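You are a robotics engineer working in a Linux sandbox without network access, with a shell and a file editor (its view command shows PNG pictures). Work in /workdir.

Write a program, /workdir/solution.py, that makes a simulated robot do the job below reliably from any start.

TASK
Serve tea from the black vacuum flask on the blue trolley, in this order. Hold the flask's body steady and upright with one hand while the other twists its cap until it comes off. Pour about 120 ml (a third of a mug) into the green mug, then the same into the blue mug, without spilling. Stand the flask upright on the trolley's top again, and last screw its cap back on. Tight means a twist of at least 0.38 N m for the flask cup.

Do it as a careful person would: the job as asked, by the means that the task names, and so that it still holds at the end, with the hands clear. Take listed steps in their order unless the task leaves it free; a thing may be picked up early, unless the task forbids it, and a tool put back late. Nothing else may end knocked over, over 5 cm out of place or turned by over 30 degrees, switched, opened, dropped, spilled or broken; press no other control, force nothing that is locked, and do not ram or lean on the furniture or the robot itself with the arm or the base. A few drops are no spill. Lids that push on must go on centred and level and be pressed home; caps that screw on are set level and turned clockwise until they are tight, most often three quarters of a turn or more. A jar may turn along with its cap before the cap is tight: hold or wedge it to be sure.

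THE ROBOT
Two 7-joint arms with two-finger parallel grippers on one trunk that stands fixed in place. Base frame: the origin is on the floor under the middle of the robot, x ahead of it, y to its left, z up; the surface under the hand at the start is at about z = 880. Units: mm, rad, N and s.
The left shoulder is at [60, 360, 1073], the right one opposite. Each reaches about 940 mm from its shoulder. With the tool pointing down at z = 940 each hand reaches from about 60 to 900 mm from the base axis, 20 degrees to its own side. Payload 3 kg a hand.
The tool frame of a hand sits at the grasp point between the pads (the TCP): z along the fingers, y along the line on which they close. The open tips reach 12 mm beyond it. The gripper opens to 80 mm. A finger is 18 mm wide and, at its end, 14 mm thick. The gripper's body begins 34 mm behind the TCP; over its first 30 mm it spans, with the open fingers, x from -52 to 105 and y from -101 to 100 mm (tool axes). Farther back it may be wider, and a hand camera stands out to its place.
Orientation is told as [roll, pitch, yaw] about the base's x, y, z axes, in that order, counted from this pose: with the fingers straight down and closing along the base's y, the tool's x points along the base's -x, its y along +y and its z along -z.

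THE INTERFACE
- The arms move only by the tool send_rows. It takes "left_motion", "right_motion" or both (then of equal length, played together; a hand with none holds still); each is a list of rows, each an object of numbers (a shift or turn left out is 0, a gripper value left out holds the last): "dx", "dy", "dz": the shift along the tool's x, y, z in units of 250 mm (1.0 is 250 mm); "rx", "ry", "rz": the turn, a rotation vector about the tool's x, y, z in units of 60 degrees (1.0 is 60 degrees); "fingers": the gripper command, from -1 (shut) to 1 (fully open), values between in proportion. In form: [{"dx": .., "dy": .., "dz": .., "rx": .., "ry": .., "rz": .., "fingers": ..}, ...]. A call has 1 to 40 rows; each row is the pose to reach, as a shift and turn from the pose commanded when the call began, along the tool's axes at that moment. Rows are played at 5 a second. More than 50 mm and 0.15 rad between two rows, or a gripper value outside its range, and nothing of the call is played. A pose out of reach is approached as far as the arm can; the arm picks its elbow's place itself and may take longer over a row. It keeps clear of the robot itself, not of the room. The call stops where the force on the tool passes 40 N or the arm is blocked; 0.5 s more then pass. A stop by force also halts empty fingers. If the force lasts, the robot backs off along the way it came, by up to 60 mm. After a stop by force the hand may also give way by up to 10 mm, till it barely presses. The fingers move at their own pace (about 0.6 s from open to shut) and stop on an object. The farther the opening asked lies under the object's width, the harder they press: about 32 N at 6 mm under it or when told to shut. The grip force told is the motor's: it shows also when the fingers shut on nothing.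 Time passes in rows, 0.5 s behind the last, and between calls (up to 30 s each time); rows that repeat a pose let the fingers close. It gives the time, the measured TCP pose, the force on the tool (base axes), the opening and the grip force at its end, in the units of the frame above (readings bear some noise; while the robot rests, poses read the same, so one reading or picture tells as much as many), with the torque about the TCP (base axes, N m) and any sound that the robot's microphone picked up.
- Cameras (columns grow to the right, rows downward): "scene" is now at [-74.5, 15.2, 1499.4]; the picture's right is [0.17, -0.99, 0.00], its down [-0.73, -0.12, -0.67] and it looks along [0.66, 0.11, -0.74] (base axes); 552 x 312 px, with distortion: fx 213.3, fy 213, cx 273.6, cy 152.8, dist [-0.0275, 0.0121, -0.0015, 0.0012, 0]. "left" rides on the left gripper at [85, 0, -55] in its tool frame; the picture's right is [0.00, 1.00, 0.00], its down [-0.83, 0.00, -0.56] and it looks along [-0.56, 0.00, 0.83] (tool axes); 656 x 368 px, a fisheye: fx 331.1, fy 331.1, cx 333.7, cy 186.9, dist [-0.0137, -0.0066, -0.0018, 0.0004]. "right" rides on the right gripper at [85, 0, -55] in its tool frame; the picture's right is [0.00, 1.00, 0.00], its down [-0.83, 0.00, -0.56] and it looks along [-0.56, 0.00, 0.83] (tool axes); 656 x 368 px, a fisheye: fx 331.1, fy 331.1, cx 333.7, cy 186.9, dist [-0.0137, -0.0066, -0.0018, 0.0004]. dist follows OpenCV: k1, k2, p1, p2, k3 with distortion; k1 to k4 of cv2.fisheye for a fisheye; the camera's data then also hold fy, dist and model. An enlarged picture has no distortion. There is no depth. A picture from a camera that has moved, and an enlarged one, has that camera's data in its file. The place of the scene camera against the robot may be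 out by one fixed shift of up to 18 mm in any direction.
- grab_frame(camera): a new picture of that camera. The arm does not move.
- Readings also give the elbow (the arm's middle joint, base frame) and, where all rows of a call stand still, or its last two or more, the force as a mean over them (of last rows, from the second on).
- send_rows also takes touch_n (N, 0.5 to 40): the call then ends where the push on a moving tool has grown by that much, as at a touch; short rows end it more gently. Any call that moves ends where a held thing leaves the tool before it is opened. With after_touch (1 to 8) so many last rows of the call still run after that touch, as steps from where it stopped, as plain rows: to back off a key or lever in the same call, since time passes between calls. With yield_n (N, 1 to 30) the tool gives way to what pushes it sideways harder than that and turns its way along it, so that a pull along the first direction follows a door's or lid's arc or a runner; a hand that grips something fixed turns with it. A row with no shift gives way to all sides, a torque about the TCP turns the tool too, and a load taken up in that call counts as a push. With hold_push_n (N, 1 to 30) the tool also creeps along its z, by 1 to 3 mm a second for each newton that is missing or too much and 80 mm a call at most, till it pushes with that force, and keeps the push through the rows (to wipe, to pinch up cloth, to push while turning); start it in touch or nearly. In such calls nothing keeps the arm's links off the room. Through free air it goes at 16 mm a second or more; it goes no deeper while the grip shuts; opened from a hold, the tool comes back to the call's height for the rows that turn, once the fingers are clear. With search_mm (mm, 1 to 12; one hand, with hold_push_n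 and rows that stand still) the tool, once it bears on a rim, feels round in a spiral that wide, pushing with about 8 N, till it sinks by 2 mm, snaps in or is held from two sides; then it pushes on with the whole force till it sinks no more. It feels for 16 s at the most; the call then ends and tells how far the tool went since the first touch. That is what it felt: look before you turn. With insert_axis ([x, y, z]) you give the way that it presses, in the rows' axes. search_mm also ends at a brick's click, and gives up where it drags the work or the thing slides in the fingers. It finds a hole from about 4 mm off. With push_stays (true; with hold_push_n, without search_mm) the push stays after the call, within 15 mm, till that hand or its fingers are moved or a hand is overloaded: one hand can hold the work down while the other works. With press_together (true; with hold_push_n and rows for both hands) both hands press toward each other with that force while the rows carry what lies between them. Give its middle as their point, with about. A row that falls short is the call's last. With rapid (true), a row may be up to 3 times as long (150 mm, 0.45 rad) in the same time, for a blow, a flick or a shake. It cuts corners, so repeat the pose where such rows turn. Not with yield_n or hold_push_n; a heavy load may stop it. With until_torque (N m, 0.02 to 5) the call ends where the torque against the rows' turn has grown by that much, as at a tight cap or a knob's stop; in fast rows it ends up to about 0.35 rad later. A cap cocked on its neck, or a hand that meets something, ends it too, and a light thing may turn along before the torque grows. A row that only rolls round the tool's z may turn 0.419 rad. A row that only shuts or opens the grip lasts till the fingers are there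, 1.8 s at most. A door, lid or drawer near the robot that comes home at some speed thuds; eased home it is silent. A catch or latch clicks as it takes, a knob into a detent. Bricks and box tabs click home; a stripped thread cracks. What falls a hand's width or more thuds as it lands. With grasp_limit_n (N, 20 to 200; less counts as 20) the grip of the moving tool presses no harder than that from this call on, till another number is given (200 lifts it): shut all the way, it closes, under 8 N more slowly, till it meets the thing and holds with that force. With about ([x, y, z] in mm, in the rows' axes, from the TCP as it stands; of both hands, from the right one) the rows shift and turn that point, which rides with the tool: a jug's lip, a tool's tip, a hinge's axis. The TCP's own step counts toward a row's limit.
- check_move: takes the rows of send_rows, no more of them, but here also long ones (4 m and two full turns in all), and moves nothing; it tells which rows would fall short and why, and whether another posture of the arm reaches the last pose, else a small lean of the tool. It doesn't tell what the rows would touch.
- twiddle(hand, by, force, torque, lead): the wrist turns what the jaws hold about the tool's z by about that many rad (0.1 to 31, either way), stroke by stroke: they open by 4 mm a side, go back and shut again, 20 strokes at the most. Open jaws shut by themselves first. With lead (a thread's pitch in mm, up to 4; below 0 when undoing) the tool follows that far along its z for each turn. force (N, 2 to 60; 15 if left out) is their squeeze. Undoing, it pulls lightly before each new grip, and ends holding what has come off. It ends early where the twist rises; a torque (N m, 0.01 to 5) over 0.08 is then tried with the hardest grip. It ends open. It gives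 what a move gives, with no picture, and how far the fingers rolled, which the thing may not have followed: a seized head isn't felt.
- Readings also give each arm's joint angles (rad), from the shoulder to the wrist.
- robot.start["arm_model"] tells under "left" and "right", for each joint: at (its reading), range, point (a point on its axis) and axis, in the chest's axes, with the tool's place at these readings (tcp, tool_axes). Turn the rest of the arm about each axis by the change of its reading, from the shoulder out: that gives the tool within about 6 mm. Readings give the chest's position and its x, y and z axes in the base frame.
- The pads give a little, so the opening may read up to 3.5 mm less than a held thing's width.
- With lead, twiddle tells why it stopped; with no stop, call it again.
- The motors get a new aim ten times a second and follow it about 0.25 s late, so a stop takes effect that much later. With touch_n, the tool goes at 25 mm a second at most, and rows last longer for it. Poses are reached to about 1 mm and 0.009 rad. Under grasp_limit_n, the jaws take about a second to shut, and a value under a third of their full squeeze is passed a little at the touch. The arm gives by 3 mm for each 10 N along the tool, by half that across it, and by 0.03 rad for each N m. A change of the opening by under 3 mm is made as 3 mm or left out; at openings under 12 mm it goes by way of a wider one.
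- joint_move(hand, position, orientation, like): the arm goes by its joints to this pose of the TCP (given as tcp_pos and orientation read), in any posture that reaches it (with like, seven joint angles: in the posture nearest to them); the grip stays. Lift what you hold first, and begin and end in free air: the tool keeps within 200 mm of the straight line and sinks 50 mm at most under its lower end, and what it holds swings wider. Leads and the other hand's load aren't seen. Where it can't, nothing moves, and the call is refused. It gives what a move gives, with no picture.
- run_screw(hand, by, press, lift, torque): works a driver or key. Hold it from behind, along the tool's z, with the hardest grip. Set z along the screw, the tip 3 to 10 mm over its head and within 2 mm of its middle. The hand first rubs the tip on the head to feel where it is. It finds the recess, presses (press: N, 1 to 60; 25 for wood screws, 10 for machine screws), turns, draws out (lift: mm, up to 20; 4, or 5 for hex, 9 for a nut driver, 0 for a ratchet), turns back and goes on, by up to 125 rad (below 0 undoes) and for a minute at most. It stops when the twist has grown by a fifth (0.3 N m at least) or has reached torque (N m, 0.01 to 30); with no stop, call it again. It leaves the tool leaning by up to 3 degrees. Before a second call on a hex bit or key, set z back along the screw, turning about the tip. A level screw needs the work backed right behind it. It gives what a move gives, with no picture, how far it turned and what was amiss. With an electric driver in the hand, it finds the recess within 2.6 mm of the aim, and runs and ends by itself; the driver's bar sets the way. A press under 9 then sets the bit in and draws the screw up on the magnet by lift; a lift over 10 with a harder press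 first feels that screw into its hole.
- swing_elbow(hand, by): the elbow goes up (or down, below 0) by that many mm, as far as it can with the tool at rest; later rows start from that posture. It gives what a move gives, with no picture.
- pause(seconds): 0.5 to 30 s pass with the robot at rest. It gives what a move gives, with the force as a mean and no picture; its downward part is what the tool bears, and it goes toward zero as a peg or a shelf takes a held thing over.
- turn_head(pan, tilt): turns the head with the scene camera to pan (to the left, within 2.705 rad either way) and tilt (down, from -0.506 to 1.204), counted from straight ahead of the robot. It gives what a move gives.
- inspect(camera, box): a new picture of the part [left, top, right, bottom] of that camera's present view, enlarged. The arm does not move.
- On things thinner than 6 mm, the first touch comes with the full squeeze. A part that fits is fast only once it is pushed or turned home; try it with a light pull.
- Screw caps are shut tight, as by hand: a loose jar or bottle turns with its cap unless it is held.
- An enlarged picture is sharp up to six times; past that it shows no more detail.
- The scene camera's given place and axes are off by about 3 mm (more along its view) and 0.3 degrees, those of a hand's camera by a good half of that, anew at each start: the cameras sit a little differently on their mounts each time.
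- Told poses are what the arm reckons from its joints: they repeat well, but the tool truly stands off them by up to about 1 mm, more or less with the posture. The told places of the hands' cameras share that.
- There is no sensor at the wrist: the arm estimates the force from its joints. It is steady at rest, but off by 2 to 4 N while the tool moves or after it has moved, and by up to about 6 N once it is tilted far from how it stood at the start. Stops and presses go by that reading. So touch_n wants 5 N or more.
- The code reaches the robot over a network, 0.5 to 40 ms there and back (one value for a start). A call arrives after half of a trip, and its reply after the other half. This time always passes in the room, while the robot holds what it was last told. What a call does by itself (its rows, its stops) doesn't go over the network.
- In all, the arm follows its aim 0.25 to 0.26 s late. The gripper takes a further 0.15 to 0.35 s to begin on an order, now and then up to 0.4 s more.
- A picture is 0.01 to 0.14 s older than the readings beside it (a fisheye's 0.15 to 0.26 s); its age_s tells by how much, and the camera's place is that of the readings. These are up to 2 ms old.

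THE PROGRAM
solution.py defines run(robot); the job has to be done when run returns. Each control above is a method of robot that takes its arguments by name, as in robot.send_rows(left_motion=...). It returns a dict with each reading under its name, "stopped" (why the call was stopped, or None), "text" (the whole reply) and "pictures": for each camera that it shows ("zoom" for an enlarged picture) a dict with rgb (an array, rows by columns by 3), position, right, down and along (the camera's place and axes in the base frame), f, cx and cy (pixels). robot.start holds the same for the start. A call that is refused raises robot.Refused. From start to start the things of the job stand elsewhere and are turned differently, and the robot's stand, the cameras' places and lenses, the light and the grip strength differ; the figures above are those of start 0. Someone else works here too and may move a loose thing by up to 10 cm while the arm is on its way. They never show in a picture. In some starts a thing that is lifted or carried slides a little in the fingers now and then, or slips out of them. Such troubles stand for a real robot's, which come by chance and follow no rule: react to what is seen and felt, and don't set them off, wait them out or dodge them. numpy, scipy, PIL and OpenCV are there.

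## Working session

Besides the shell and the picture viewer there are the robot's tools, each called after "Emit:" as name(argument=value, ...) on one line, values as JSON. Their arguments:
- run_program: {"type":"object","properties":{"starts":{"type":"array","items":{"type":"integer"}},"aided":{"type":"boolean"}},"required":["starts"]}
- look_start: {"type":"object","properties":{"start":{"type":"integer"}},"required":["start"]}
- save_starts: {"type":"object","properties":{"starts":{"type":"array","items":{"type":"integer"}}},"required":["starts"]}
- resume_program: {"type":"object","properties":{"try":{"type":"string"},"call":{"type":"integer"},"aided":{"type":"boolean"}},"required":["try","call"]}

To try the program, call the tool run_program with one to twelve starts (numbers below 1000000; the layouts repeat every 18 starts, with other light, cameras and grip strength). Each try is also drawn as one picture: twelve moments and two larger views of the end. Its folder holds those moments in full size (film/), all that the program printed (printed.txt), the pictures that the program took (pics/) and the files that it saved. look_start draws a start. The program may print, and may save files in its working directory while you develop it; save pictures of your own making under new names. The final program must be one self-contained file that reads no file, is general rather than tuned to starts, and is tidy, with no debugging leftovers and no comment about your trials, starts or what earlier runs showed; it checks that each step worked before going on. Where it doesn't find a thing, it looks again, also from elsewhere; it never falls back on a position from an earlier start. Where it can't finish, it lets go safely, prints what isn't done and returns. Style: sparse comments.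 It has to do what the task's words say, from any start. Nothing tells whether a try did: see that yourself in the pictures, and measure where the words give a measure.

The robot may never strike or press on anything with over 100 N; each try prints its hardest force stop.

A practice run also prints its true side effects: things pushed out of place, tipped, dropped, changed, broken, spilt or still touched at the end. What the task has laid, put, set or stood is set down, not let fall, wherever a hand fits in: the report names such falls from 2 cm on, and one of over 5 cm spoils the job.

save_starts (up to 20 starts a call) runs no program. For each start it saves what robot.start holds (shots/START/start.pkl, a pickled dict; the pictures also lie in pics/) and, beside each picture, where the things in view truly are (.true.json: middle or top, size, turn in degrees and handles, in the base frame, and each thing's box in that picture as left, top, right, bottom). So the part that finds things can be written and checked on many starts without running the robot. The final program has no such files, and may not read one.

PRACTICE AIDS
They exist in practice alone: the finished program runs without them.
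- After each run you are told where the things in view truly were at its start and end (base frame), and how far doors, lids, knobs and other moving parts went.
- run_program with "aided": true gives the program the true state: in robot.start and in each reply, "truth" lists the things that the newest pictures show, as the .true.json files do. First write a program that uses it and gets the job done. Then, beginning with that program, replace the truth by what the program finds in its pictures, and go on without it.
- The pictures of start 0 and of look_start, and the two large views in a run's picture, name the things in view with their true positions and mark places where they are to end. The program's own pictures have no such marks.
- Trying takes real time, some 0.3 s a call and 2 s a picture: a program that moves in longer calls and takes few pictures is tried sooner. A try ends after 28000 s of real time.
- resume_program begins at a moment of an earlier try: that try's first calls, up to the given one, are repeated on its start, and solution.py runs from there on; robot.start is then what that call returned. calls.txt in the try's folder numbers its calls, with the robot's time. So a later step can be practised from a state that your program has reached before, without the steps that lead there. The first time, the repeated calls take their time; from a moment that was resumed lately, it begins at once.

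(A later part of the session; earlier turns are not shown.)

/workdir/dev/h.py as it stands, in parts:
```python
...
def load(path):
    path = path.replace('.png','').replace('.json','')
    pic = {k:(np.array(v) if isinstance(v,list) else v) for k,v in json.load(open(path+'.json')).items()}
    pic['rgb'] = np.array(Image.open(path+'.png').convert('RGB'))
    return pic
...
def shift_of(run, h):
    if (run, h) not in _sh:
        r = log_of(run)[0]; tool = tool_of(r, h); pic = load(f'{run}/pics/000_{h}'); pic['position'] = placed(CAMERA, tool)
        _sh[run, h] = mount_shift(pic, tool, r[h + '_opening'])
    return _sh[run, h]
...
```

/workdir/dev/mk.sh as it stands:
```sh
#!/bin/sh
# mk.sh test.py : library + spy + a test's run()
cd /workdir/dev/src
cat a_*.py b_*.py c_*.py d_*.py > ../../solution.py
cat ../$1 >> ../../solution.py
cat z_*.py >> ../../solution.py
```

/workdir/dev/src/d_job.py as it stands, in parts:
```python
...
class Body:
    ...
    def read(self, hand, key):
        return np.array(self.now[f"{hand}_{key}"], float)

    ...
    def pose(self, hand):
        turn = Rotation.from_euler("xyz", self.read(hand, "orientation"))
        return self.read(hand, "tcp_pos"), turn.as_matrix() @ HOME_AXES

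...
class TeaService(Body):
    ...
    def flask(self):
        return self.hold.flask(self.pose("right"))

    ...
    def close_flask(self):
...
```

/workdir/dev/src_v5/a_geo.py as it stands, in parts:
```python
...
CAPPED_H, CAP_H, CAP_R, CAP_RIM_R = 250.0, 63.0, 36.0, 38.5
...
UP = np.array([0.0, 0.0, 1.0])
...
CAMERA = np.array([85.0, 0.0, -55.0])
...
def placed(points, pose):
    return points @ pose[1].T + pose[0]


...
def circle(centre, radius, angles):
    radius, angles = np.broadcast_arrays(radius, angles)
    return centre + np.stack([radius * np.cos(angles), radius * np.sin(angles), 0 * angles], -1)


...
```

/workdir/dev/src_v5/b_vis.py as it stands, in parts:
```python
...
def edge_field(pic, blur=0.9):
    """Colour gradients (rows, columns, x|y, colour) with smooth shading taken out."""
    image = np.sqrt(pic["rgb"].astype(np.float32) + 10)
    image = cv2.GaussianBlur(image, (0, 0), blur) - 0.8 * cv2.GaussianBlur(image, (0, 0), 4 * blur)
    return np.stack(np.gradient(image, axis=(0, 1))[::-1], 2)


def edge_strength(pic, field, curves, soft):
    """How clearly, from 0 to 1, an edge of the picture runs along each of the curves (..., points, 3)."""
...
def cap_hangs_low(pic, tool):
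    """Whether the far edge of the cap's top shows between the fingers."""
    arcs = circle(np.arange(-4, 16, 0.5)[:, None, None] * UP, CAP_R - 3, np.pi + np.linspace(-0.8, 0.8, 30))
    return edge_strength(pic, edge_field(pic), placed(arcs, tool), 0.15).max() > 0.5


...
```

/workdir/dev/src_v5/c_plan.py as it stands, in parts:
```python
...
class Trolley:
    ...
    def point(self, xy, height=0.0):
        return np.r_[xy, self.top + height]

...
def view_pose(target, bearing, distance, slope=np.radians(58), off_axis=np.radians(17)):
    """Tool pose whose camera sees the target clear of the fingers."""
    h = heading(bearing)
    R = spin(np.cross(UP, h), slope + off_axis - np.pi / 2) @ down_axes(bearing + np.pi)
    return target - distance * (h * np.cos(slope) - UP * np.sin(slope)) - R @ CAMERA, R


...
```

```bash
cd /workdir/dev && cat > t75.py <<'EOF'
from h import *
d = '/workdir/runs/031_start114/pics'
for n in ('058', '401', '411', '421', '428'):
    pic = load(f'{d}/{n}_left')
    R = np.c_[0*UP, pic['right'], 0*UP]
    x = -0.8275 * pic['down'] - 0.5615 * pic['along']; z = np.cross(x, pic['right']); R = np.c_[x, pic['right'], z]
    tool = pic['position'] - R @ CAMERA, R
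    zs = np.arange(-10, 24, 0.5)
    arcs = circle(zs[:, None, None] * UP, CAP_R - 3, np.pi + np.linspace(-0.8, 0.8, 30))
    s = edge_strength(pic, edge_field(pic), placed(arcs, tool), 0.15)
    print(n, tool[0], 'best', zs[s.argmax()], round(s.max(), 2), 'low?', cap_hangs_low(pic, tool))
EOF
python3 t75.py; grep -l "cap_hangs_low = True" ../runs/*/dev.txt; grep -h -B1 -A3 "HELD flask cup" ../runs/029_*/dev.txt | grep HELD | grep "flask cup" | cut -c1-140
```

```text
058 [ 451.48 -213.43 1185.55] best 17.5 0.11 low? False
401 [ 411.79 -174.75 1181.57] best -1.5 0.33 low? False
411 [ 411.56 -175.29 1185.86] best -1.5 0.3 low? False
421 [ 414.42 -174.47 1180.82] best 5.0 0.47 low? False
428 [ 411.66 -175.48 1185.82] best 17.5 0.09 low? False
../runs/022_start20/dev.txt
      #39 t=43.8 HELD flask cup [-0.05  0.35  6.7 ] tilt 0 at [ 463.  -77. 1102.] open 72.2 force 42.9
      #47 t=56.5 HELD flask cup [-0.08  0.29  7.7 ] tilt 0 at [ 463.  -77. 1104.] open 72.2 force 42.8
      #100 t=135.6 HELD flask cup [ 0.1  -0.05  7.  ] tilt 0 at [ 463.  -77. 1106.] open 71.0 force 43.1
      #126 t=172.4 HELD flask cup [-2.6  -0.82  7.21] tilt 0 at [683. -37. 915.] open 71.0 force 43.0
      #129 t=181.6 HELD flask cup [-0.09 -0.07  7.3 ] tilt 1 at [ 463.  -78. 1182.] open 71.0 force 42.6
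      #134 t=190.5 HELD flask cup [-1.31  0.36  7.4 ] tilt 0 at [ 463.  -77. 1106.] open 71.0 force 43.1
      #139 t=206.8 HELD flask cup [-0.29 -0.48  7.1 ] tilt 0 at [ 463.  -78. 1103.] open 71.6 force 42.9
      #159 t=226.3 HELD flask cup [-0.58 -0.44  7.9 ] tilt 0 at [ 463.  -78. 1102.] open 70.4 force 42.9
      #60 t=57.0 HELD flask cup [-0.31 -0.02  6.7 ] tilt 0 at [ 498. -202. 1102.] open 72.4 force 36.8
      #68 t=69.8 HELD flask cup [-0.79  0.07  7.4 ] tilt 0 at [ 498. -202. 1104.] open 72.0 force 37.1
      #121 t=152.7 HELD flask cup [-0.85  0.01  6.69] tilt 0 at [ 498. -202. 1106.] open 72.2 force 36.9
      #147 t=190.9 HELD flask cup [-0.41  0.09  7.3 ] tilt 0 at [419. -64. 915.] open 72.2 force 37.0
      #155 t=208.5 HELD flask cup [-0.31 -0.14  6.5 ] tilt 0 at [ 498. -202. 1106.] open 72.2 force 36.7
      #160 t=226.0 HELD flask cup [-0.08 -0.14  6.  ] tilt 0 at [ 498. -202. 1103.] open 72.2 force 37.0
      #37 t=42.7 HELD flask cup [0.09 0.18 7.5 ] tilt 0 at [ 337. -176. 1102.] open 70.4 force 38.7
      #45 t=55.6 HELD flask cup [0.05 0.32 9.3 ] tilt 0 at [ 337. -176. 1104.] open 70.8 force 39.6
      #99 t=145.9 HELD flask cup [0.75 0.   7.2 ] tilt 0 at [ 337. -176. 1106.] open 70.4 force 38.8
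      #126 t=193.4 HELD flask cup [0.01 0.82 8.2 ] tilt 0 at [697. 103. 914.] open 72.4 force 39.1
      #135 t=217.6 HELD flask cup [-0.36  0.15  7.7 ] tilt 0 at [ 337. -177. 1106.] open 72.4 force 39.3
      #155 t=247.2 HELD flask cup [ 0.8  -0.22  6.7 ] tilt 0 at [ 337. -177. 1103.] open 72.4 force 39.1
      #59 t=58.1 HELD flask cup [-0.2  0.5  8.1] tilt 0 at [ 498. -193. 1102.] open 71.3 force 29.9
      #67 t=71.5 HELD flask cup [-0.02  0.12  9.2 ] tilt 0 at [ 498. -193. 1104.] open 72.0 force 29.7
      #97 t=126.1 HELD flask cup [-2.67  0.07  9.41] tilt 0 at [459. -12. 914.] open 71.8 force 30.3
      #106 t=150.3 HELD flask cup [ 0.17 -0.16  7.7 ] tilt 0 at [ 498. -193. 1106.] open 71.8 force 30.0
      #111 t=166.4 HELD flask cup [-0.09 -0.2   8.4 ] tilt 0 at [ 498. -193. 1103.] open 70.8 force 30.0
      #67 t=80.2 HELD flask cup [-0.74  0.35  6.3 ] tilt 0 at [ 441. -170. 1102.] open 72.4 force 37.7
      #75 t=93.3 HELD flask cup [-0.46  0.22  7.2 ] tilt 0 at [ 442. -171. 1104.] open 72.4 force 37.0
      #104 t=136.1 HELD flask cup [-1.14 -0.16  7.  ] tilt 0 at [602. -93. 915.] open 72.4 force 36.8
      #148 t=205.9 HELD flask cup [0.99 0.36 7.1 ] tilt 0 at [ 442. -171. 1106.] open 72.4 force 37.1
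      #159 t=222.3 HELD flask cup [-1.   -0.05  6.9 ] tilt 0 at [ 442. -171. 1106.] open 72.4 force 36.9
      #164 t=238.6 HELD flask cup [-0.25  0.03  6.4 ] tilt 0 at [ 442. -171. 1103.] open 72.0 force 37.2
      #36 t=41.1 HELD flask cup [0.98 0.27 5.3 ] tilt 0 at [ 480. -142. 1102.] open 71.0 force 32.9
      #44 t=54.1 HELD flask cup [1.07 0.   6.6 ] tilt 0 at [ 480. -142. 1104.] open 71.4 force 33.1
      #75 t=105.6 HELD flask cup [-0.48  0.02  6.4 ] tilt 0 at [542.  63. 914.] open 72.2 force 32.8
      #83 t=124.9 HELD flask cup [0.1  0.66 5.8 ] tilt 0 at [ 480. -141. 1106.] open 72.2 force 33.5
      #88 t=141.4 HELD flask cup [0.26 0.26 5.9 ] tilt 0 at [ 480. -141. 1103.] open 72.5 force 32.8
      #38 t=43.4 HELD flask cup [-0.83  0.26  7.5 ] tilt 0 at [ 435. -159. 1102.] open 72.1 force 32.0
      #46 t=57.0 HELD flask cup [0.06 0.1  7.7 ] tilt 0 at [ 435. -159. 1104.] open 72.2 force 32.0
      #75 t=104.2 HELD flask cup [-1.22 -0.42  8.1 ] tilt 0 at [655. -99. 914.] open 71.1 force 32.0
      #119 t=174.5 HELD flask cup [-0.   -0.38  6.7 ] tilt 0 at [ 435. -159. 1106.] open 71.7 force 32.0
      #130 t=191.7 HELD flask cup [-0.4   0.35  6.5 ] tilt 0 at [ 435. -159. 1106.] open 71.7 force 32.0
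      #135 t=209.9 HELD flask cup [ 0.74 -0.56  6.  ] tilt 0 at [ 435. -160. 1103.] open 71.2 force 31.8
      #36 t=41.7 HELD flask cup [-0.14  0.    8.6 ] tilt 0 at [ 350. -212. 1102.] open 71.4 force 41.2
      #44 t=54.5 HELD flask cup [ 0.13 -0.16  8.8 ] tilt 0 at [ 350. -212. 1104.] open 71.1 force 40.6
      #74 t=101.6 HELD flask cup [-0.09 -0.02  9.5 ] tilt 0 at [550.  29. 914.] open 71.1 force 39.9
      #118 t=175.3 HELD flask cup [ 0.26 -0.52  8.1 ] tilt 0 at [ 350. -212. 1106.] open 71.1 force 40.5
      #129 t=191.6 HELD flask cup [-0.83 -0.02  8.51] tilt 0 at [ 350. -212. 1106.] open 71.1 force 41.5
      #134 t=208.0 HELD flask cup [-0.05  0.34  8.1 ] tilt 0 at [ 350. -212. 1103.] open 71.4 force 40.6
      #37 t=42.9 HELD flask cup [ 0.09 -0.2   7.3 ] tilt 0 at [ 396. -183. 1102.] open 71.4 force 32.3
      #45 t=55.6 HELD flask cup [ 0.43 -0.28  8.5 ] tilt 0 at [ 396. -183. 1104.] open 71.4 force 33.1
      #75 t=103.5 HELD flask cup [-0.62  0.23  8.7 ] tilt 0 at [675.  97. 914.] open 71.4 force 33.3
      #120 t=176.0 HELD flask cup [0.07 0.26 7.3 ] tilt 0 at [ 396. -183. 1106.] open 72.4 force 32.7
      #131 t=192.4 HELD flask cup [ 0.24 -0.27  7.2 ] tilt 0 at [ 396. -183. 1106.] open 72.4 force 33.5
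      #136 t=207.5 HELD flask cup [ 0.03 -0.13  7.3 ] tilt 0 at [ 396. -183. 1103.] open 72.1 force 32.8
      #36 t=39.9 HELD flask cup [ 0.77 -0.07  6.7 ] tilt 0 at [ 432.  -56. 1102.] open 71.0 force 31.4
      #44 t=52.8 HELD flask cup [1.23 0.15 8.  ] tilt 0 at [ 432.  -56. 1104.] open 71.6 force 32.2
      #73 t=96.2 HELD flask cup [-0.6  -0.13  8.3 ] tilt 0 at [472. 105. 914.] open 71.6 force 31.8
      #117 t=161.0 HELD flask cup [-0.28  0.29  5.5 ] tilt 0 at [ 432.  -56. 1106.] open 71.9 force 32.5
      #128 t=177.7 HELD flask cup [ 0.47 -0.34  6.7 ] tilt 0 at [ 432.  -56. 1106.] open 71.9 force 31.7
      #133 t=192.9 HELD flask cup [ 0.36 -0.06  6.7 ] tilt 0 at [ 432.  -56. 1103.] open 72.3 force 32.1
```

```bash
cd /workdir/dev && cat > e14.py <<'EOF'


def resumed(robot):
    start = dict(robot.start)
    start["pictures"] = {h: robot.grab_frame(camera=h)["pictures"][h] for h in ("left", "right")}
    robot.start = start
    job = TeaService(robot)
    trolley = job.trolley = Trolley(np.array([600.0, -20.0]), 0.0)
    trolley.top = 883.0
    trolley.things = {"green": np.array([500.5, -64.0]), "blue": np.array([664.0, -176.0])}
    job.lookout = view_pose(trolley.point(trolley.centre - [45, 0], 40), -np.pi / 2, 540, 1.08, 0.47)
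    job.home, job.cap_loose = job.flask()[0][:2], True
    return job


def run(robot):
    job = resumed(robot)
    real = job.send
    def send(hand, rows, **a):
        r = real(hand, rows, **a)
        T = robot.grab_frame(camera="left").get("truth") or []
        p, R = job.pose("left")
        print(robot.n, p, job.read("left", "opening"), job.read("left", "wrist_force"), r and r[:40], [(t["centre"], R.T @ (t["centre"] - p), t.get("tilt")) for t in T if t["name"] == "flask cup"])
        return r
    job.send = send
    job.send("left", [{}])
    print([t for t in robot.grab_frame(camera="left")["truth"] if "flask" in t["name"]])
    job.close_flask()
EOF
./mk.sh e14.py
```

```text
(no output)
```

Emit:
resume_program(try="031_start114", call=360, aided=true)

```text
start 114: the program crashed; ended at 398 s after 85 calls; force stops 0; side effects: hoist flask is still touched; hoist flask/cap is still touched; picture: runs/032_start114/film.png
truly, at the start (base frame, mm): vacuum flask middle [451.0, -213.0, 1002.0], turned -78.0 degrees; enamel mug middle [503.0, -80.0, 923.0], turned -81.0 degrees; enamel mug middle [655.0, -189.0, 923.0], turned -123.0 degrees; hoist trolley top top [600.0, -20.0, 883.0], turned 90.0 degrees; flask cup middle [451.0, -213.0, 1102.0], turned -78.0 degrees
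truly, at the end (base frame, mm): vacuum flask middle [411.0, -174.0, 1003.0], turned -90.0 degrees; enamel mug middle [503.0, -80.0, 923.0], turned -81.0 degrees; enamel mug middle [655.0, -189.0, 923.0], turned -123.0 degrees; hoist trolley top top [600.0, -20.0, 883.0], turned 90.0 degrees; flask cup middle [411.0, -173.0, 1144.0], turned -127.0 degrees
1106.0], array([ 2.49, -0.2 , 26.58]), 2)]
49 [ 408.1 -175.5 1182.3] 71.0 [ 1.5 -0.4 -1.8] None [([406.0, -176.0, 1156.0], array([ 2.11, -0.02, 26.3 ]), 3)]
53 [ 408.6 -175.2 1182.6] 65.5 [ 1.9 -0.8 -0.2] None [([411.0, -173.0, 1145.0], array([ 3.38,  0.62, 37.58]), 7)]
55 [ 412.  -174.4 1186.8] 65.5 [ 0.4 -1.8 -2. ] None [([414.0, -172.0, 1149.0], array([ 3.23,  0.49, 37.79]), 7)]
57 [ 411.5 -174.3 1186.8] 65.5 [-1.5 -1.1  1.5] None [([409.0, -175.0, 1149.0], array([ 2.48, -0.05, 37.81]), 6)]
59 [ 412.1 -173.7 1185.6] 65.5 [-3.2 -1.5  1.5] None [([410.0, -174.0, 1148.0], array([ 1.85,  0.25, 37.61]), 6)]
61 [ 414.4 -173.1 1143.9] 65.5 [ 2.  -2.8 -0.2] stopped in row 14 (left hand): the force [([409.0, -174.0, 1106.0], array([ 5.62,  0.24, 37.88]), 1)]
63 [ 418.1 -178.3 1143.9] 65.5 [-1.7  6.   7.1] None [([413.0, -179.0, 1106.0], array([ 5.51, -0.45, 37.85]), 1)]
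65 [ 413.5 -174.9 1182.8] 65.5 [ 3.7 -0.5 -1.9] None [([408.0, -177.0, 1145.0], array([ 5.9, -0.3, 37.8]), 1)]
69 [ 410.9 -175.9 1182.9] 65.5 [ 0.4 -1.8 -1.1] None [([414.0, -172.0, 1145.0], array([ 5.96, -0.07, 37.76]), 2)]
71 [ 411.4 -173.3 1186.8] 65.5 [-3.6 -4.5 -2.3] None [([415.0, -169.0, 1149.0], array([ 5.53,  0.24, 37.81]), 2)]
73 [ 413.7 -172.4 1187.6] 65.5 [ 2.1 -1.2 -0.7] None [([410.0, -174.0, 1150.0], array([ 4.31, -0.6 , 37.56]), 3)]
75 [ 411.9 -173.  1184.8] 65.5 [ 1.9 -0.4  1. ] None [([407.0, -174.0, 1147.0], array([ 5.07,  0.05, 37.79]), 2)]
77 [ 412.9 -172.9 1143.9] 65.5 [ 3.6  0.4 -1.1] stopped in row 14 (left hand): the force [([408.0, -174.0, 1106.0], array([ 5.1 ,  0.25, 37.89]), 1)]
79 [ 410.6 -177.3 1144.2] 65.5 [9.1 5.6 7.8] None [([406.0, -178.0, 1106.0], array([ 5.02, -0.01, 38.15]), 2)]
81 [ 408.9 -175.3 1182.3] 65.5 [ 3.6 -3.  -1.3] None [([405.0, -177.0, 1145.0], array([ 3.85, -0.26, 37.34]), 2)]
85 [ 408.6 -175.7 1181.8] 65.5 [ 0.  -2.4  0.2] None [([411.0, -173.0, 1144.0], array([ 4.28,  0.35, 37.73]), 4)]
Traceback (most recent call last):
  File "solution.py", line 1707, in run
    try: _run(spy)
         ~~~~^^^^^
  File "solution.py", line 1618, in run
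    job.close_flask()
    ~~~~~~~~~~~~~~~^^
  File "solution.py", line 1454, in close_flask
    raise Unfinished("the cap does not go on level")
<run_path>.Unfinished: the cap does not go on level
```

```bash
cd /workdir && cut -c1-230 runs/032_start114/printed.txt | head -50; cut -c1-200 runs/032_start114/dev.txt; ls runs/032_start114/pics | grep png | tr '\n' ' '
```

```text
4 [ 411.3 -172.6 1184.4] 71.4 [ 2.5 -1.6  0.1] None [([413.0, -169.0, 1159.0], array([ 3.97,  0.7 , 25.39]), 1)]
[{'name': 'vacuum flask', 'centre': [411.0, -174.0, 1002.0], 'size': [75.0, 75.0, 238.0], 'yaw': -90.0, 'tilt': 0, 'foot_top_z': [883.0, 1121.0]}, {'name': 'flask cup', 'centre': [413.0, -169.0, 1159.0], 'size': [73.0, 71.0, 63.0]
7 [ 412.5 -174.2 1187.2] 71.4 [ 0.3 -0.3 -1. ] None [([414.0, -170.0, 1161.0], array([ 4.5 ,  0.35, 26.19]), 1)]
9 [ 412.3 -174.3 1186.9] 71.4 [ 1.  -1.2 -0.7] None [([409.0, -175.0, 1161.0], array([ 3.37,  0.14, 25.9 ]), 1)]
11 [ 412.4 -174.4 1185.1] 71.4 [ 0.8 -0.8  0.1] None [([409.0, -175.0, 1159.0], array([ 3.44,  0.26, 26.1 ]), 1)]
13 [ 413.3 -174.1 1132.2] 71.4 [ 2.  -0.7  0.6] stopped in row 16 (left hand): the force [([410.0, -175.0, 1106.0], array([ 3.47,  0.13, 26.19]), 1)]
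15 [ 407.8 -176.2 1132.5] 71.0 [12.1  2.3  8.3] None [([405.0, -177.0, 1106.0], array([ 3.15,  0.03, 26.47]), 2)]
17 [ 408.7 -175.5 1182.3] 71.0 [-0.1 -0.6 -1.8] None [([406.0, -176.0, 1156.0], array([ 2.6 ,  0.23, 26.31]), 3)]
21 [ 408.6 -175.3 1182.2] 71.0 [ 0.7 -0.6 -1.3] None [([410.0, -173.0, 1156.0], array([ 2.87, -0.04, 26.18]), 4)]
23 [ 412.4 -174.2 1187.9] 71.0 [ 0.5 -1.8 -1.9] None [([415.0, -172.0, 1162.0], array([ 3.42,  0.74, 25.89]), 4)]
25 [ 412.5 -174.  1187.4] 71.0 [0.9 0.6 0.1] None [([410.0, -175.0, 1162.0], array([ 2.67, -0.32, 25.4 ]), 3)]
27 [ 411.6 -174.3 1185.3] 71.0 [ 0.5 -0.2 -0.8] None [([409.0, -175.0, 1159.0], array([ 2.69, -0.  , 26.3 ]), 3)]
29 [ 412.9 -174.3 1132.5] 71.0 [ 0.2 -1.2  1.2] stopped in row 17 (left hand): the force [([410.0, -175.0, 1106.0], array([ 3.06, -0.03, 26.49]), 1)]
31 [ 414.9 -178.7 1132.4] 71.0 [0.6 5.  8. ] None [([412.0, -179.0, 1106.0], array([ 3.02, -0.11, 26.39]), 2)]
33 [ 412.1 -175.4 1183.1] 71.0 [ 0.6 -0.7 -1.3] None [([409.0, -177.0, 1157.0], array([ 3.34, -0.47, 26.12]), 1)]
37 [ 413.  -175.  1182.8] 71.0 [ 1.   0.8 -0.4] None [([416.0, -173.0, 1157.0], array([ 3.64,  1.01, 25.77]), 2)]
39 [ 411.5 -174.5 1187.7] 71.0 [ 1.6  0.1 -0.4] None [([414.0, -171.0, 1161.0], array([ 4.3 , -0.11, 26.7 ]), 1)]
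41 [ 411.1 -174.6 1187.2] 71.0 [-0.5 -0.6  0.6] None [([408.0, -175.0, 1161.0], array([ 3.06,  0.35, 26.21]), 1)]
43 [ 413.1 -172.8 1184.9] 71.0 [-0.9 -1.2  0.9] None [([410.0, -174.0, 1159.0], array([ 3.24, -0.4 , 25.91]), 1)]
45 [ 413.1 -173.4 1177.7] 71.0 [ 0.4 -0.4 -0.2] stopped in row 5 (left hand): the force  [([410.0, -174.0, 1152.0], array([ 3.21,  0.42, 25.69]), 1)]
47 [ 408.2 -175.3 1132.6] 71.0 [10.3  0.9  7.2] None [([406.0, -176.0, 1106.0], array([ 2.49, -0.2 , 26.58]), 2)]
49 [ 408.1 -175.5 1182.3] 71.0 [ 1.5 -0.4 -1.8] None [([406.0, -176.0, 1156.0], array([ 2.11, -0.02, 26.3 ]), 3)]
53 [ 408.6 -175.2 1182.6] 65.5 [ 1.9 -0.8 -0.2] None [([411.0, -173.0, 1145.0], array([ 3.38,  0.62, 37.58]), 7)]
55 [ 412.  -174.4 1186.8] 65.5 [ 0.4 -1.8 -2. ] None [([414.0, -172.0, 1149.0], array([ 3.23,  0.49, 37.79]), 7)]
57 [ 411.5 -174.3 1186.8] 65.5 [-1.5 -1.1  1.5] None [([409.0, -175.0, 1149.0], array([ 2.48, -0.05, 37.81]), 6)]
59 [ 412.1 -173.7 1185.6] 65.5 [-3.2 -1.5  1.5] None [([410.0, -174.0, 1148.0], array([ 1.85,  0.25, 37.61]), 6)]
61 [ 414.4 -173.1 1143.9] 65.5 [ 2.  -2.8 -0.2] stopped in row 14 (left hand): the force [([409.0, -174.0, 1106.0], array([ 5.62,  0.24, 37.88]), 1)]
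63 [ 418.1 -178.3 1143.9] 65.5 [-1.7  6.   7.1] None [([413.0, -179.0, 1106.0], array([ 5.51, -0.45, 37.85]), 1)]
65 [ 413.5 -174.9 1182.8] 65.5 [ 3.7 -0.5 -1.9] None [([408.0, -177.0, 1145.0], array([ 5.9, -0.3, 37.8]), 1)]
69 [ 410.9 -175.9 1182.9] 65.5 [ 0.4 -1.8 -1.1] None [([414.0, -172.0, 1145.0], array([ 5.96, -0.07, 37.76]), 2)]
71 [ 411.4 -173.3 1186.8] 65.5 [-3.6 -4.5 -2.3] None [([415.0, -169.0, 1149.0], array([ 5.53,  0.24, 37.81]), 2)]
73 [ 413.7 -172.4 1187.6] 65.5 [ 2.1 -1.2 -0.7] None [([410.0, -174.0, 1150.0], array([ 4.31, -0.6 , 37.56]), 3)]
75 [ 411.9 -173.  1184.8] 65.5 [ 1.9 -0.4  1. ] None [([407.0, -174.0, 1147.0], array([ 5.07,  0.05, 37.79]), 2)]
77 [ 412.9 -172.9 1143.9] 65.5 [ 3.6  0.4 -1.1] stopped in row 14 (left hand): the force [([408.0, -174.0, 1106.0], array([ 5.1 ,  0.25, 37.89]), 1)]
79 [ 410.6 -177.3 1144.2] 65.5 [9.1 5.6 7.8] None [([406.0, -178.0, 1106.0], array([ 5.02, -0.01, 38.15]), 2)]
81 [ 408.9 -175.3 1182.3] 65.5 [ 3.6 -3.  -1.3] None [([405.0, -177.0, 1145.0], array([ 3.85, -0.26, 37.34]), 2)]
85 [ 408.6 -175.7 1181.8] 65.5 [ 0.  -2.4  0.2] None [([411.0, -173.0, 1144.0], array([ 4.28,  0.35, 37.73]), 4)]
Traceback (most recent call last):
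  File "solution.py", line 1707, in run
    try: _run(spy)
         ~~~~^^^^^
  File "solution.py", line 1618, in run
    job.close_flask()
    ~~~~~~~~~~~~~~~^^
  File "solution.py", line 1454, in close_flask
    raise Unfinished("the cap does not go on level")
#5 t=250.7 > seat_cap
      #12 send_rows t=257.7 STOP stopped in row 16 (left hand): the force on the tool changed by as much as was asked; the commanded pose now lies on the
      #14 TEXT the left tool went since the first touch: [-5.4, -2.0, 0.5]
#15 t=274.9 > lift_off_neck
#15 t=274.9 > lift_cap
   #19 t=277.9 cap_hangs_low = False
   #19 t=277.9 lift_cap = True
   #21 t=279.8 seat_cap = False
#21 t=279.8 > seat_cap
      #28 send_rows t=287.4 STOP stopped in row 17 (left hand): the force on the tool changed by as much as was asked; the commanded pose now lies on the
      #30 TEXT the left tool went since the first touch: [2.2, -4.4, 0.2]
#31 t=304.6 > lift_off_neck
#31 t=304.6 > lift_cap
   #35 t=307.6 cap_hangs_low = False
   #35 t=307.6 lift_cap = True
   #37 t=309.6 seat_cap = False
#37 t=309.6 > seat_cap
      #44 send_rows t=314.8 STOP stopped in row 5 (left hand): the force on the tool changed by as much as was asked; the commanded pose now lies on the 
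      #46 TEXT the left tool went since the first touch: [-5.1, -2.0, 0.4]
#47 t=334.7 > lift_off_neck
#47 t=334.7 > lift_cap
   #51 t=337.7 cap_hangs_low = False
   #51 t=337.7 lift_cap = True
      #52 t=340.2 HELD flask cup [ 3.38  0.62 37.58] tilt 7 at [ 411. -173. 1145.] open 65.5 force 29.1
   #53 t=340.2 seat_cap = False
#53 t=340.2 > seat_cap
      #60 send_rows t=347.1 STOP stopped in row 14 (left hand): the force on the tool changed by as much as was asked; the commanded pose now lies on the
      #62 TEXT the left tool went since the first touch: [4.2, -5.3, 0.1]
#63 t=364.2 > lift_off_neck
#63 t=364.2 > lift_cap
      #64 t=366.0 HELD flask cup [ 5.9 -0.3 37.8] tilt 1 at [ 408. -177. 1145.] open 65.5 force 28.0
   #67 t=367.0 cap_hangs_low = False
   #67 t=367.0 lift_cap = True
   #69 t=369.2 seat_cap = False
#69 t=369.2 > seat_cap
      #76 send_rows t=376.0 STOP stopped in row 14 (left hand): the force on the tool changed by as much as was asked; the commanded pose now lies on the
      #78 TEXT the left tool went since the first touch: [-1.8, -4.7, 0.2]
#79 t=393.2 > lift_off_neck
#79 t=393.2 > lift_cap
   #83 t=396.0 cap_hangs_low = False
   #83 t=396.0 lift_cap = True
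   #85 t=398.0 seat_cap = False
Traceback (most recent call last):
  File "solution.py", line 1707, in run
    try: _run(spy)
         ~~~~^^^^^
  File "solution.py", line 1618, in run
    job.close_flask()
    ~~~~~~~~~~~~~~~^^
  File "solution.py", line 1454, in close_flask
    raise Unfinished("the cap does not go on level")
<run_path>.Unfinished: the cap does not go on level

394_left.png 395_right.png 397_left.png 398_left.png 400_left.png 402_left.png 404_left.png 406_left.png 409_left.png 411_left.png 413_left.png 415_left.png 417_left.png 419_left.png 421_left.png 423_left.png 426_left.png 428_left.png 430_left.png 432_left.png 434_left.png 436_left.png 438_left.png 440_left.png 443_left.png 445_left.png 447_left.png 449_left.png 451_left.png 453_left.png 455_left.png 457_left.png 460_left.png 462_left.png 464_left.png 466_left.png 468_left.png 470_left.png 472_left.png 474_left.png 477_left.png 479_left.png 481_left.png 483_left.png 
```

```bash
cd /workdir && grep -h -E "HELD flask cup|left the tool" runs/0[12]*/dev.txt | awk '/HELD/{gsub(/[\[\]]/," "); z=$8; if (z>12 || $10>4) print; next} {print}' | cut -c1-170 | head -70
```

```text
      #257 send_rows t=208.3 STOP stopped in row 8 (left hand): the held thing left the tool; the commanded pose is now the measured one
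#257 ! seat_cap Unfinished('the left hand was held up (stopped in row 8 (left hand): the held thing left the tool; the commanded pose is now the measured one)')
      #51 send_rows t=63.4 STOP stopped in row 9 (left hand): the held thing left the tool; the commanded pose is now the measured one
      #58 send_rows t=79.9 STOP stopped in row 13 (right hand): the held thing left the tool; the commanded pose is now the measured one
      #58 t=79.9 HELD flask cup   8.95  0.27 10.11  tilt 11 at   446. -201. 1108.  open 72.6 force 27.7
      #82 send_rows t=105.7 STOP stopped in row 5 (left hand): the held thing left the tool; the commanded pose is now the measured one
#82 ! lay_cap_down Unfinished('the left hand was held up (stopped in row 5 (left hand): the held thing left the tool; the commanded pose is now the measured one)')
#82 ! clear_left Unfinished('the left hand was held up (stopped in row 5 (left hand): the held thing left the tool; the commanded pose is now the measured one)')
      #50 send_rows t=61.4 STOP stopped in row 7 (left hand): the held thing left the tool; the commanded pose is now the measured one
      #15 t=91.9 HELD flask cup   7.37 -0.41 19.64  tilt 0 at  561.  60. 914.  open 71.8 force 36.9
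      #263 t=212.1 HELD flask cup  -4.99 -0.29 16.5   tilt 0 at  649. -58. 915.  open 72.1 force 38.3
      #61 send_rows t=78.3 STOP stopped in row 7 (left hand): the held thing left the tool; the commanded pose is now the measured one
      #308 t=275.5 HELD flask cup  -4.18 -0.28  2.98  tilt 90 at  416.  19. 919.  open 71.7 force 36.3
      #336 t=322.0 HELD flask cup   4.26 -0.41  3.49  tilt 90 at   333. -111. 1195.  open 74.8 force 35.1
      #367 t=410.4 HELD flask cup   5.24 -0.26  7.82  tilt 93 at   333. -109. 1156.  open 71.7 force 36.3
      #375 t=420.3 HELD flask cup   4.43 -0.3   7.41  tilt 93 at   333. -110. 1156.  open 71.7 force 35.8
      #383 t=430.1 HELD flask cup   4.08 -0.6   7.27  tilt 93 at   333. -110. 1156.  open 71.7 force 35.8
      #391 t=440.4 HELD flask cup   4.87 -0.4   7.11  tilt 93 at   333. -110. 1156.  open 71.7 force 35.9
      #119 t=137.8 HELD flask cup   2.51  0.01 24.82  tilt 0 at  576. 113. 915.  open 70.6 force 41.3
      #141 t=166.4 HELD flask cup   0.01  0.22 10.5   tilt 90 at  582. 110. 918.  open 71.7 force 41.5
      #157 t=188.1 HELD flask cup  -14.08  -0.36  18.25  tilt 90 at  597. 142. 919.  open 71.7 force 40.7
      #179 t=216.0 HELD flask cup  0.16 0.58 8.6   tilt 180 at  589. 132. 914.  open 70.6 force 41.0
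      #195 t=238.4 HELD flask cup   4.68 -0.14 25.94  tilt 180 at  616. 138. 914.  open 70.6 force 41.5
      #217 t=269.2 HELD flask cup  -0.07 -0.15  9.2   tilt 90 at  612. 136. 919.  open 70.3 force 41.1
      #233 t=290.9 HELD flask cup  10.85 -0.69 21.5   tilt 90 at  576. 113. 919.  open 70.6 force 40.8
      #271 t=342.4 HELD flask cup  -8.76 -0.07 22.86  tilt 0 at  605. 133. 915.  open 70.3 force 40.4
      #293 t=371.9 HELD flask cup  -0.27 -0.27  9.2   tilt 90 at  602. 133. 919.  open 70.3 force 40.7
      #309 t=396.7 HELD flask cup  11.41 -0.19 21.9   tilt 90 at  580. 141. 919.  open 71.1 force 41.2
      #331 t=424.3 HELD flask cup  0.62 0.07 7.    tilt 180 at  570. 149. 915.  open 72.0 force 41.1
      #347 t=445.6 HELD flask cup  -9.58  0.02 23.89  tilt 180 at  585. 128. 914.  open 71.7 force 40.6
      #369 t=474.7 HELD flask cup  -0.56 -0.35  9.5   tilt 90 at  581. 123. 919.  open 70.6 force 41.1
      #385 t=496.4 HELD flask cup  10.01 -0.32 21.76  tilt 90 at  603. 138. 918.  open 71.7 force 41.4
      #118 t=135.5 HELD flask cup   4.33 -0.32 26.33  tilt 0 at  452.  84. 914.  open 71.3 force 31.7
      #140 t=163.8 HELD flask cup  -0.38 -0.07 10.3   tilt 90 at  445.  86. 919.  open 71.6 force 31.7
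      #156 t=186.2 HELD flask cup  -13.29   0.09  19.33  tilt 90 at  448. 127. 918.  open 71.6 force 31.4
      #178 t=214.2 HELD flask cup  -0.31  0.09  8.6   tilt 180 at  441. 118. 915.  open 72.3 force 31.6
      #194 t=235.4 HELD flask cup   3.08  0.14 25.66  tilt 180 at  437. 106. 915.  open 71.9 force 31.6
      #216 t=263.8 HELD flask cup  -0.33 -0.33 10.6   tilt 90 at  438. 112. 919.  open 71.3 force 31.7
      #232 t=285.8 HELD flask cup  -13.06   0.41  19.14  tilt 90 at  475.  14. 919.  open 71.6 force 31.5
      #270 t=336.5 HELD flask cup  -10.39   0.72  24.02  tilt 0 at  443.  62. 914.  open 70.3 force 31.3
      #292 t=364.2 HELD flask cup  -0.12 -0.45 11.4   tilt 90 at  440.  59. 919.  open 70.3 force 30.9
      #308 t=387.7 HELD flask cup   9.84  0.08 22.16  tilt 90 at  436.  62. 919.  open 71.0 force 32.1
      #330 t=417.0 HELD flask cup  -0.13 -0.4   9.2   tilt 180 at  428.  69. 914.  open 71.0 force 31.9
      #346 t=437.9 HELD flask cup   4.78  0.58 26.46  tilt 180 at  482.  40. 914.  open 70.6 force 31.1
      #368 t=469.2 HELD flask cup  0.05 0.48 9.8   tilt 90 at  487.  39. 919.  open 70.3 force 31.8
      #384 t=492.2 HELD flask cup  10.03  0.63 22.26  tilt 90 at  470.  70. 919.  open 71.3 force 31.5
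      #48 send_rows t=63.1 STOP stopped in row 9 (left hand): the held thing left the tool; the commanded pose is now the measured one
      #53 send_rows t=70.5 STOP stopped in row 9 (left hand): the held thing left the tool; the commanded pose is now the measured one
      #105 send_rows t=121.5 STOP stopped in row 6 (left hand): the held thing left the tool; the commanded pose is now the measured one
      #75 t=120.5 HELD flask cup  -8.69  0.36 22.86  tilt 0 at  804. 143. 915.  open 71.6 force 42.7
      #94 t=149.4 HELD flask cup  -2.13  0.02  8.61  tilt 90 at  807. 136. 920.  open 70.7 force 42.9
      #101 t=160.2 HELD flask cup   9.93 -1.53 20.21  tilt 90 at  786.  99. 919.  open 71.9 force 42.7
      #121 t=191.6 HELD flask cup  2.67 0.46 9.1   tilt 180 at  788. 113. 914.  open 71.3 force 43.1
      #128 t=208.1 HELD flask cup  -6.67 -0.13 25.04  tilt 179 at  806. 135. 915.  open 70.7 force 42.5
      #147 t=237.9 HELD flask cup  -0.85 -0.15  9.2   tilt 90 at  810. 128. 918.  open 71.6 force 42.8
      #154 t=248.7 HELD flask cup   8.45  0.01 20.85  tilt 90 at  790. 108. 918.  open 71.6 force 43.0
      #78 t=134.0 HELD flask cup  -9.8  -0.26 22.43  tilt 0 at  635.  37. 914.  open 71.5 force 40.7
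      #98 t=169.7 HELD flask cup  -0.01 -0.34  8.    tilt 90 at  633.  37. 919.  open 71.2 force 40.5
      #106 t=190.9 HELD flask cup  -14.61   0.18  18.08  tilt 90 at  633.  37. 919.  open 71.5 force 41.3
      #57 send_rows t=72.8 STOP stopped in row 7 (left hand): the held thing left the tool; the commanded pose is now the measured one
      #92 t=142.9 HELD flask cup  -9.85  0.04 21.48  tilt 0 at  335.  93. 914.  open 70.7 force 31.0
      #111 t=171.6 HELD flask cup  -1.04 -0.25  8.2   tilt 90 at  335.  90. 919.  open 71.0 force 31.4
      #118 t=181.6 HELD flask cup  11.5  -0.12 19.63  tilt 90 at  336.  90. 919.  open 71.4 force 31.0
      #138 t=212.5 HELD flask cup  -0.47  0.06  8.6   tilt 180 at  351.  98. 914.  open 71.0 force 31.1
      #145 t=228.5 HELD flask cup  -8.3   0.62 23.13  tilt 180 at  351.  98. 914.  open 70.7 force 30.6
      #164 t=257.7 HELD flask cup  -0.15  0.04  8.5   tilt 90 at  349.  97. 919.  open 70.7 force 30.9
      #171 t=268.0 HELD flask cup  11.52  0.3  19.98  tilt 90 at  349.  98. 919.  open 71.4 force 30.7
      #172 t=271.1 HELD flask cup   9.69  0.05 21.81  tilt 22 at  348.  96. 946.  open 70.4 force 27.8
      #77 t=112.4 HELD flask cup  -10.42   0.55  22.07  tilt 0 at  570. 130. 915.  open 70.3 force 41.3
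      #97 t=142.1 HELD flask cup  -0.19  0.57  9.9   tilt 90 at  567. 127. 919.  open 70.8 force 41.4
```

```bash
cd /workdir/dev && cat > t76.py <<'EOF'
from h import *
# heights at which the lowered cap was stopped, with the true cap height
for f in sorted(glob.glob('/workdir/runs/*/log.pkl')):
    L = pickle.load(open(f, 'rb'))
    for i, r in enumerate(L):
        a = r.get('args') or {}
        if a.get('touch_n') == 12 and 'left_motion' in a:
            cap = next((t for q in L[i:i+1] for t in (q.get('truth') or []) if t['name'] == 'flask cup'), None)
            nxt = next((q for q in L[i+1:] if q['call'] == 'send_rows'), None)
            s = nxt and 'search_mm' in nxt['args']
            h = r['left_tcp_pos'][2] - 1107
            if h > 9 or s: print(f.split('/')[-2], r['n'], 'hand %+.1f' % h, 'cap', cap and (cap['centre'][2], cap['tilt']), 'search -> %+.1f' % (nxt['left_tcp_pos'][2] - 1107) if s else '')
EOF
python3 t76.py; grep -B6 -A14 "cap_hangs_low = True" ../runs/022_start20/dev.txt | cut -c1-180; grep -h "HELD vacuum" ../runs/02[2-9]*/dev.txt | awk '{gsub(/[\[\]]/," "); if ($6>6 || $6<-6) print}' | cut -c1-130 | head -30
```

```text
019_start3 282 hand +53.2 cap (1153.0, 0) search -> +6.4
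019_start6 278 hand +52.1 cap (1152.0, 1) search -> +5.9
022_start19 275 hand +62.9 cap (1153.0, 0) search -> +15.6
022_start20 338 hand +52.0 cap (1156.0, 92) search -> +52.8
022_start20 348 hand +51.7 cap (1156.0, 93) search -> +52.1
022_start20 358 hand +51.9 cap (1156.0, 93) search -> +52.1
022_start33 267 hand +49.4 cap (1152.0, 1) search -> +3.8
025_start36 432 hand +52.9 cap (1152.0, 0) search -> +6.1
026_start24 366 hand +51.4 cap (1153.0, 0) search -> +31.6
026_start24 375 hand +54.1 cap (1156.0, 7) search -> +5.1
026_start3 388 hand +53.5 cap (1152.0, 1) search -> +6.9
026_start38 425 hand +51.8 cap (1152.0, 0) search -> +5.1
027_start1 179 hand +53.5 cap (1152.0, 0) search -> +7.3
027_start12 75 hand +54.6 cap (1154.0, 0) search -> +53.6
027_start12 84 hand +54.2 cap (1154.0, 1) search -> +53.1
027_start12 93 hand +53.8 cap (1153.0, 2) search -> +50.5
027_start12 102 hand +51.9 cap (1151.0, 5) search -> +6.4
027_start2 195 hand +52.4 cap (1152.0, 0) search -> +5.7
027_start5 93 hand +52.3 cap (1152.0, 0) search -> +5.5
028_start15 131 hand +50.7 cap (1152.0, 0) search -> +3.8
029_start16 102 hand +54.0 cap (1152.0, 1) search -> +7.6
032_start114 12 hand +25.2 cap (1106.0, 1) search -> +25.5
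032_start114 28 hand +25.5 cap (1106.0, 1) search -> +25.4
032_start114 44 hand +70.7 cap (1152.0, 1) search -> +25.6
032_start114 60 hand +36.9 cap (1106.0, 1) search -> +36.9
032_start114 76 hand +36.9 cap (1106.0, 1) search -> +37.2
   #300 t=261.1 cap_in = [411.5   18.5  884.63]
   #305 t=269.1 mugs_in = {blue: [ 507.24 -177.51  963.83], green: [530.61  -0.18 963.83]}
   #305 t=269.1 cap_in = None
   #305 t=269.1 cap_in = None
      #308 t=275.5 HELD flask cup [-4.18 -0.28  2.98] tilt 90 at [416.  19. 919.] open 71.7 force 36.3
#308 t=275.5 > lift_cap
   #311 t=278.6 cap_hangs_low = True
      #312 send_rows t=282.6 STOP stopped in row 15 (left hand): the force on the tool changed by as much as was asked; the commanded pose now lies on the
   #312 t=282.6 lift_cap = False
   #315 t=287.7 plan_view = (-0.35, ([ 277.95   67.11 1295.13], ..))
   #318 t=290.6 cap_in = [420.5   17.   884.63]
   #323 t=299.5 mugs_in = {blue: [ 506.97 -177.46  963.83], green: [530.38  -0.03 963.83]}
   #323 t=299.5 cap_in = None
   #323 t=299.5 cap_in = None
#326 t=306.0 > lift_cap
      #327 t=308.1 MOVED flask cup [416.  19. 919.] -> [416.  16. 978.] yaw -78.0 tilt 90; L [420.1, 17.6, 980.8] R [337.1, -114.8, 1004.4]
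   #329 t=309.2 cap_hangs_low = False
   #329 t=309.2 lift_cap = True
      #330 t=310.3 MOVED flask cup [416.  16. 978.] -> [ 416.   16. 1034.] yaw -77.0 tilt 90; L [420.4, 17.1, 1036.8] R [337.1, -114.7, 1004.4]
      #332 t=313.0 MOVED flask cup [ 416.   16. 1034.] -> [ 356.   51. 1187.] yaw -78.0 tilt 90; L [360.0, 52.2, 1189.9] R [337.2, -114.8, 1004.4]
#333 t=313.7 > seat_cap
--
   #353 t=375.9 seat_cap = False
#353 t=375.9 > seat_cap
      #358 send_rows t=383.6 STOP stopped in row 10 (left hand): the force on the tool changed by as much as was asked; the commanded pose now lies on the
      #359 TEXT the left tool went since the first touch: [0.8, 5.9, 0.4]
#359 t=400.7 > lift_off_neck
#359 t=400.7 > lift_cap
   #362 t=403.1 cap_hangs_low = True
      #363 send_rows t=405.2 STOP stopped in row 8 (left hand): the force on the tool changed by as much as was asked; the commanded pose now lies on the 
   #363 t=405.2 lift_cap = False
#363 t=405.2 > grip_on_neck
      #364 t=406.5 MOVED flask cup [ 333. -109. 1157.] -> [ 334. -113. 1157.] yaw -74.0 tilt 90; L [338.3, -107.3, 1160.8] R [336.8, -114.9, 1004.4]
      #365 send_rows t=407.8 STOP stopped in row 4 (left hand): the force on the tool changed by as much as was asked; the commanded pose now lies on the 
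      #367 t=410.4 HELD flask cup [ 5.24 -0.26  7.82] tilt 93 at [ 333. -109. 1156.] open 71.7 force 36.3
   #367 t=410.4 grip_on_neck = True
#367 t=410.4 > lift_cap
   #370 t=412.7 cap_hangs_low = True
      #371 send_rows t=415.0 STOP stopped in row 9 (left hand): the force on the tool changed by as much as was asked; the commanded pose now lies on the 
   #371 t=415.0 lift_cap = False
#371 t=415.0 > grip_on_neck
      #373 send_rows t=417.7 STOP stopped in row 4 (left hand): the force on the tool changed by as much as was asked; the commanded pose now lies on the 
      #375 t=420.3 HELD flask cup [ 4.43 -0.3   7.41] tilt 93 at [ 333. -110. 1156.] open 71.7 force 35.8
   #375 t=420.3 grip_on_neck = True
#375 t=420.3 > lift_cap
   #378 t=422.6 cap_hangs_low = True
      #379 send_rows t=424.9 STOP stopped in row 8 (left hand): the force on the tool changed by as much as was asked; the commanded pose now lies on the 
   #379 t=424.9 lift_cap = False
#379 t=424.9 > grip_on_neck
      #381 send_rows t=427.6 STOP stopped in row 4 (left hand): the force on the tool changed by as much as was asked; the commanded pose now lies on the 
      #383 t=430.1 HELD flask cup [ 4.08 -0.6   7.27] tilt 93 at [ 333. -110. 1156.] open 71.7 force 35.8
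   #383 t=430.1 grip_on_neck = True
#383 t=430.1 > lift_cap
   #386 t=432.5 cap_hangs_low = True
      #387 send_rows t=434.9 STOP stopped in row 9 (left hand): the force on the tool changed by as much as was asked; the commanded pose now lies on the 
   #387 t=434.9 lift_cap = False
#387 t=434.9 > grip_on_neck
      #389 send_rows t=437.9 STOP stopped in row 5 (left hand): the force on the tool changed by as much as was asked; the commanded pose now lies on the 
      #391 t=440.4 HELD flask cup [ 4.87 -0.4   7.11] tilt 93 at [ 333. -110. 1156.] open 71.7 force 35.9
   #391 t=440.4 grip_on_neck = True
#391 ! lift_off_neck Unfinished('the cap keeps slipping')
#391 ! seat_cap Unfinished('the cap keeps slipping')
#391 t=440.4 > clear_left
      #394 t=444.0 MOVED flask cup [ 333. -110. 1156.] -> [263. -31. 971.] yaw -65.0 tilt 40; L [278.3, -73.3, 1189.3] R [336.8, -114.9, 1004.4]
#394 t=444.0 > clear_right
      #395 TEXT heard: thud, thud
   #399 t=450.6 flask_ahead = None
#399 ! clear_right Unfinished('the flask is not seen standing with its cap on')
      #213 t=177.8 HELD vacuum flask   6.17 -0.31  9.33  tilt 81 at   617. -240. 1001.  open 70.7 force 35.1
      #70 t=94.9 HELD vacuum flask   7.31 -0.12  6.1   tilt 0 at   340. -143. 1016.  open 72.2 force 37.6
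      #98 t=114.0 HELD vacuum flask   6.21 -0.57  8.39  tilt 69 at  348. -27. 990.  open 71.4 force 34.1
      #160 t=151.7 HELD vacuum flask  10.29 -0.55  9.21  tilt 0 at   420.  -84. 1018.  open 70.9 force 38.8
      #172 t=163.4 HELD vacuum flask  13.59  0.01 11.91  tilt 27 at   539.  -63. 1017.  open 70.7 force 38.9
      #175 t=166.2 HELD vacuum flask  15.35 -0.52 14.8   tilt 46 at  570. -56. 994.  open 70.7 force 38.7
      #183 t=165.9 HELD vacuum flask   6.96 -0.03 11.51  tilt 55 at  633.  52. 990.  open 70.8 force 33.3
      #274 t=219.6 HELD vacuum flask  10.93 -0.1  12.71  tilt 4 at   419. -123. 1023.  open 70.8 force 33.6
      #69 t=95.1 HELD vacuum flask   6.37 -0.11  5.69  tilt 1 at   441.  -99. 1017.  open 71.0 force 35.8
      #160 t=152.9 HELD vacuum flask   9.25 -0.03  5.37  tilt 14 at   534. -140. 1028.  open 70.8 force 35.3
      #163 t=155.9 HELD vacuum flask  11.82  0.02  6.81  tilt 34 at   568. -119. 1019.  open 70.8 force 35.9
      #174 t=163.5 HELD vacuum flask  13.92 -0.2   8.31  tilt 54 at   582. -114.  990.  open 70.8 force 34.9
      #105 t=132.4 HELD vacuum flask  6.2  0.23 6.62  tilt 0 at   455.  -75. 1018.  open 72.2 force 39.6
      #233 t=194.8 HELD vacuum flask  10.52  0.26 13.93  tilt 20 at   466.   -3. 1026.  open 70.9 force 41.1
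      #76 t=99.6 HELD vacuum flask  10.    0.3   5.69  tilt 1 at   503. -116. 1015.  open 70.8 force 41.4
      #89 t=108.9 HELD vacuum flask  8.3  0.43 6.03  tilt 6 at   473. -127. 1017.  open 71.1 force 35.7
      #215 t=169.6 HELD vacuum flask  13.69 -0.24  6.05  tilt 1 at   612.  -88. 1011.  open 70.7 force 34.9
      #353 t=243.8 HELD vacuum flask  17.84 -0.04  5.61  tilt 0 at   700.  -43. 1015.  open 70.7 force 34.1
      #317 t=216.7 HELD vacuum flask   8.1  -0.1  12.01  tilt 14 at   490. -234. 1021.  open 70.8 force 24.3
      #148 t=125.6 HELD vacuum flask  10.48 -0.03  5.76  tilt 82 at   370.  -27. 1000.  open 72.6 force 26.8
      #237 t=174.1 HELD vacuum flask  17.27  0.13  6.66  tilt 43 at   565.  -82. 1007.  open 72.5 force 26.4
      #196 t=152.3 HELD vacuum flask   8.   -0.17  4.92  tilt 1 at   417. -213. 1014.  open 72.6 force 28.3
```

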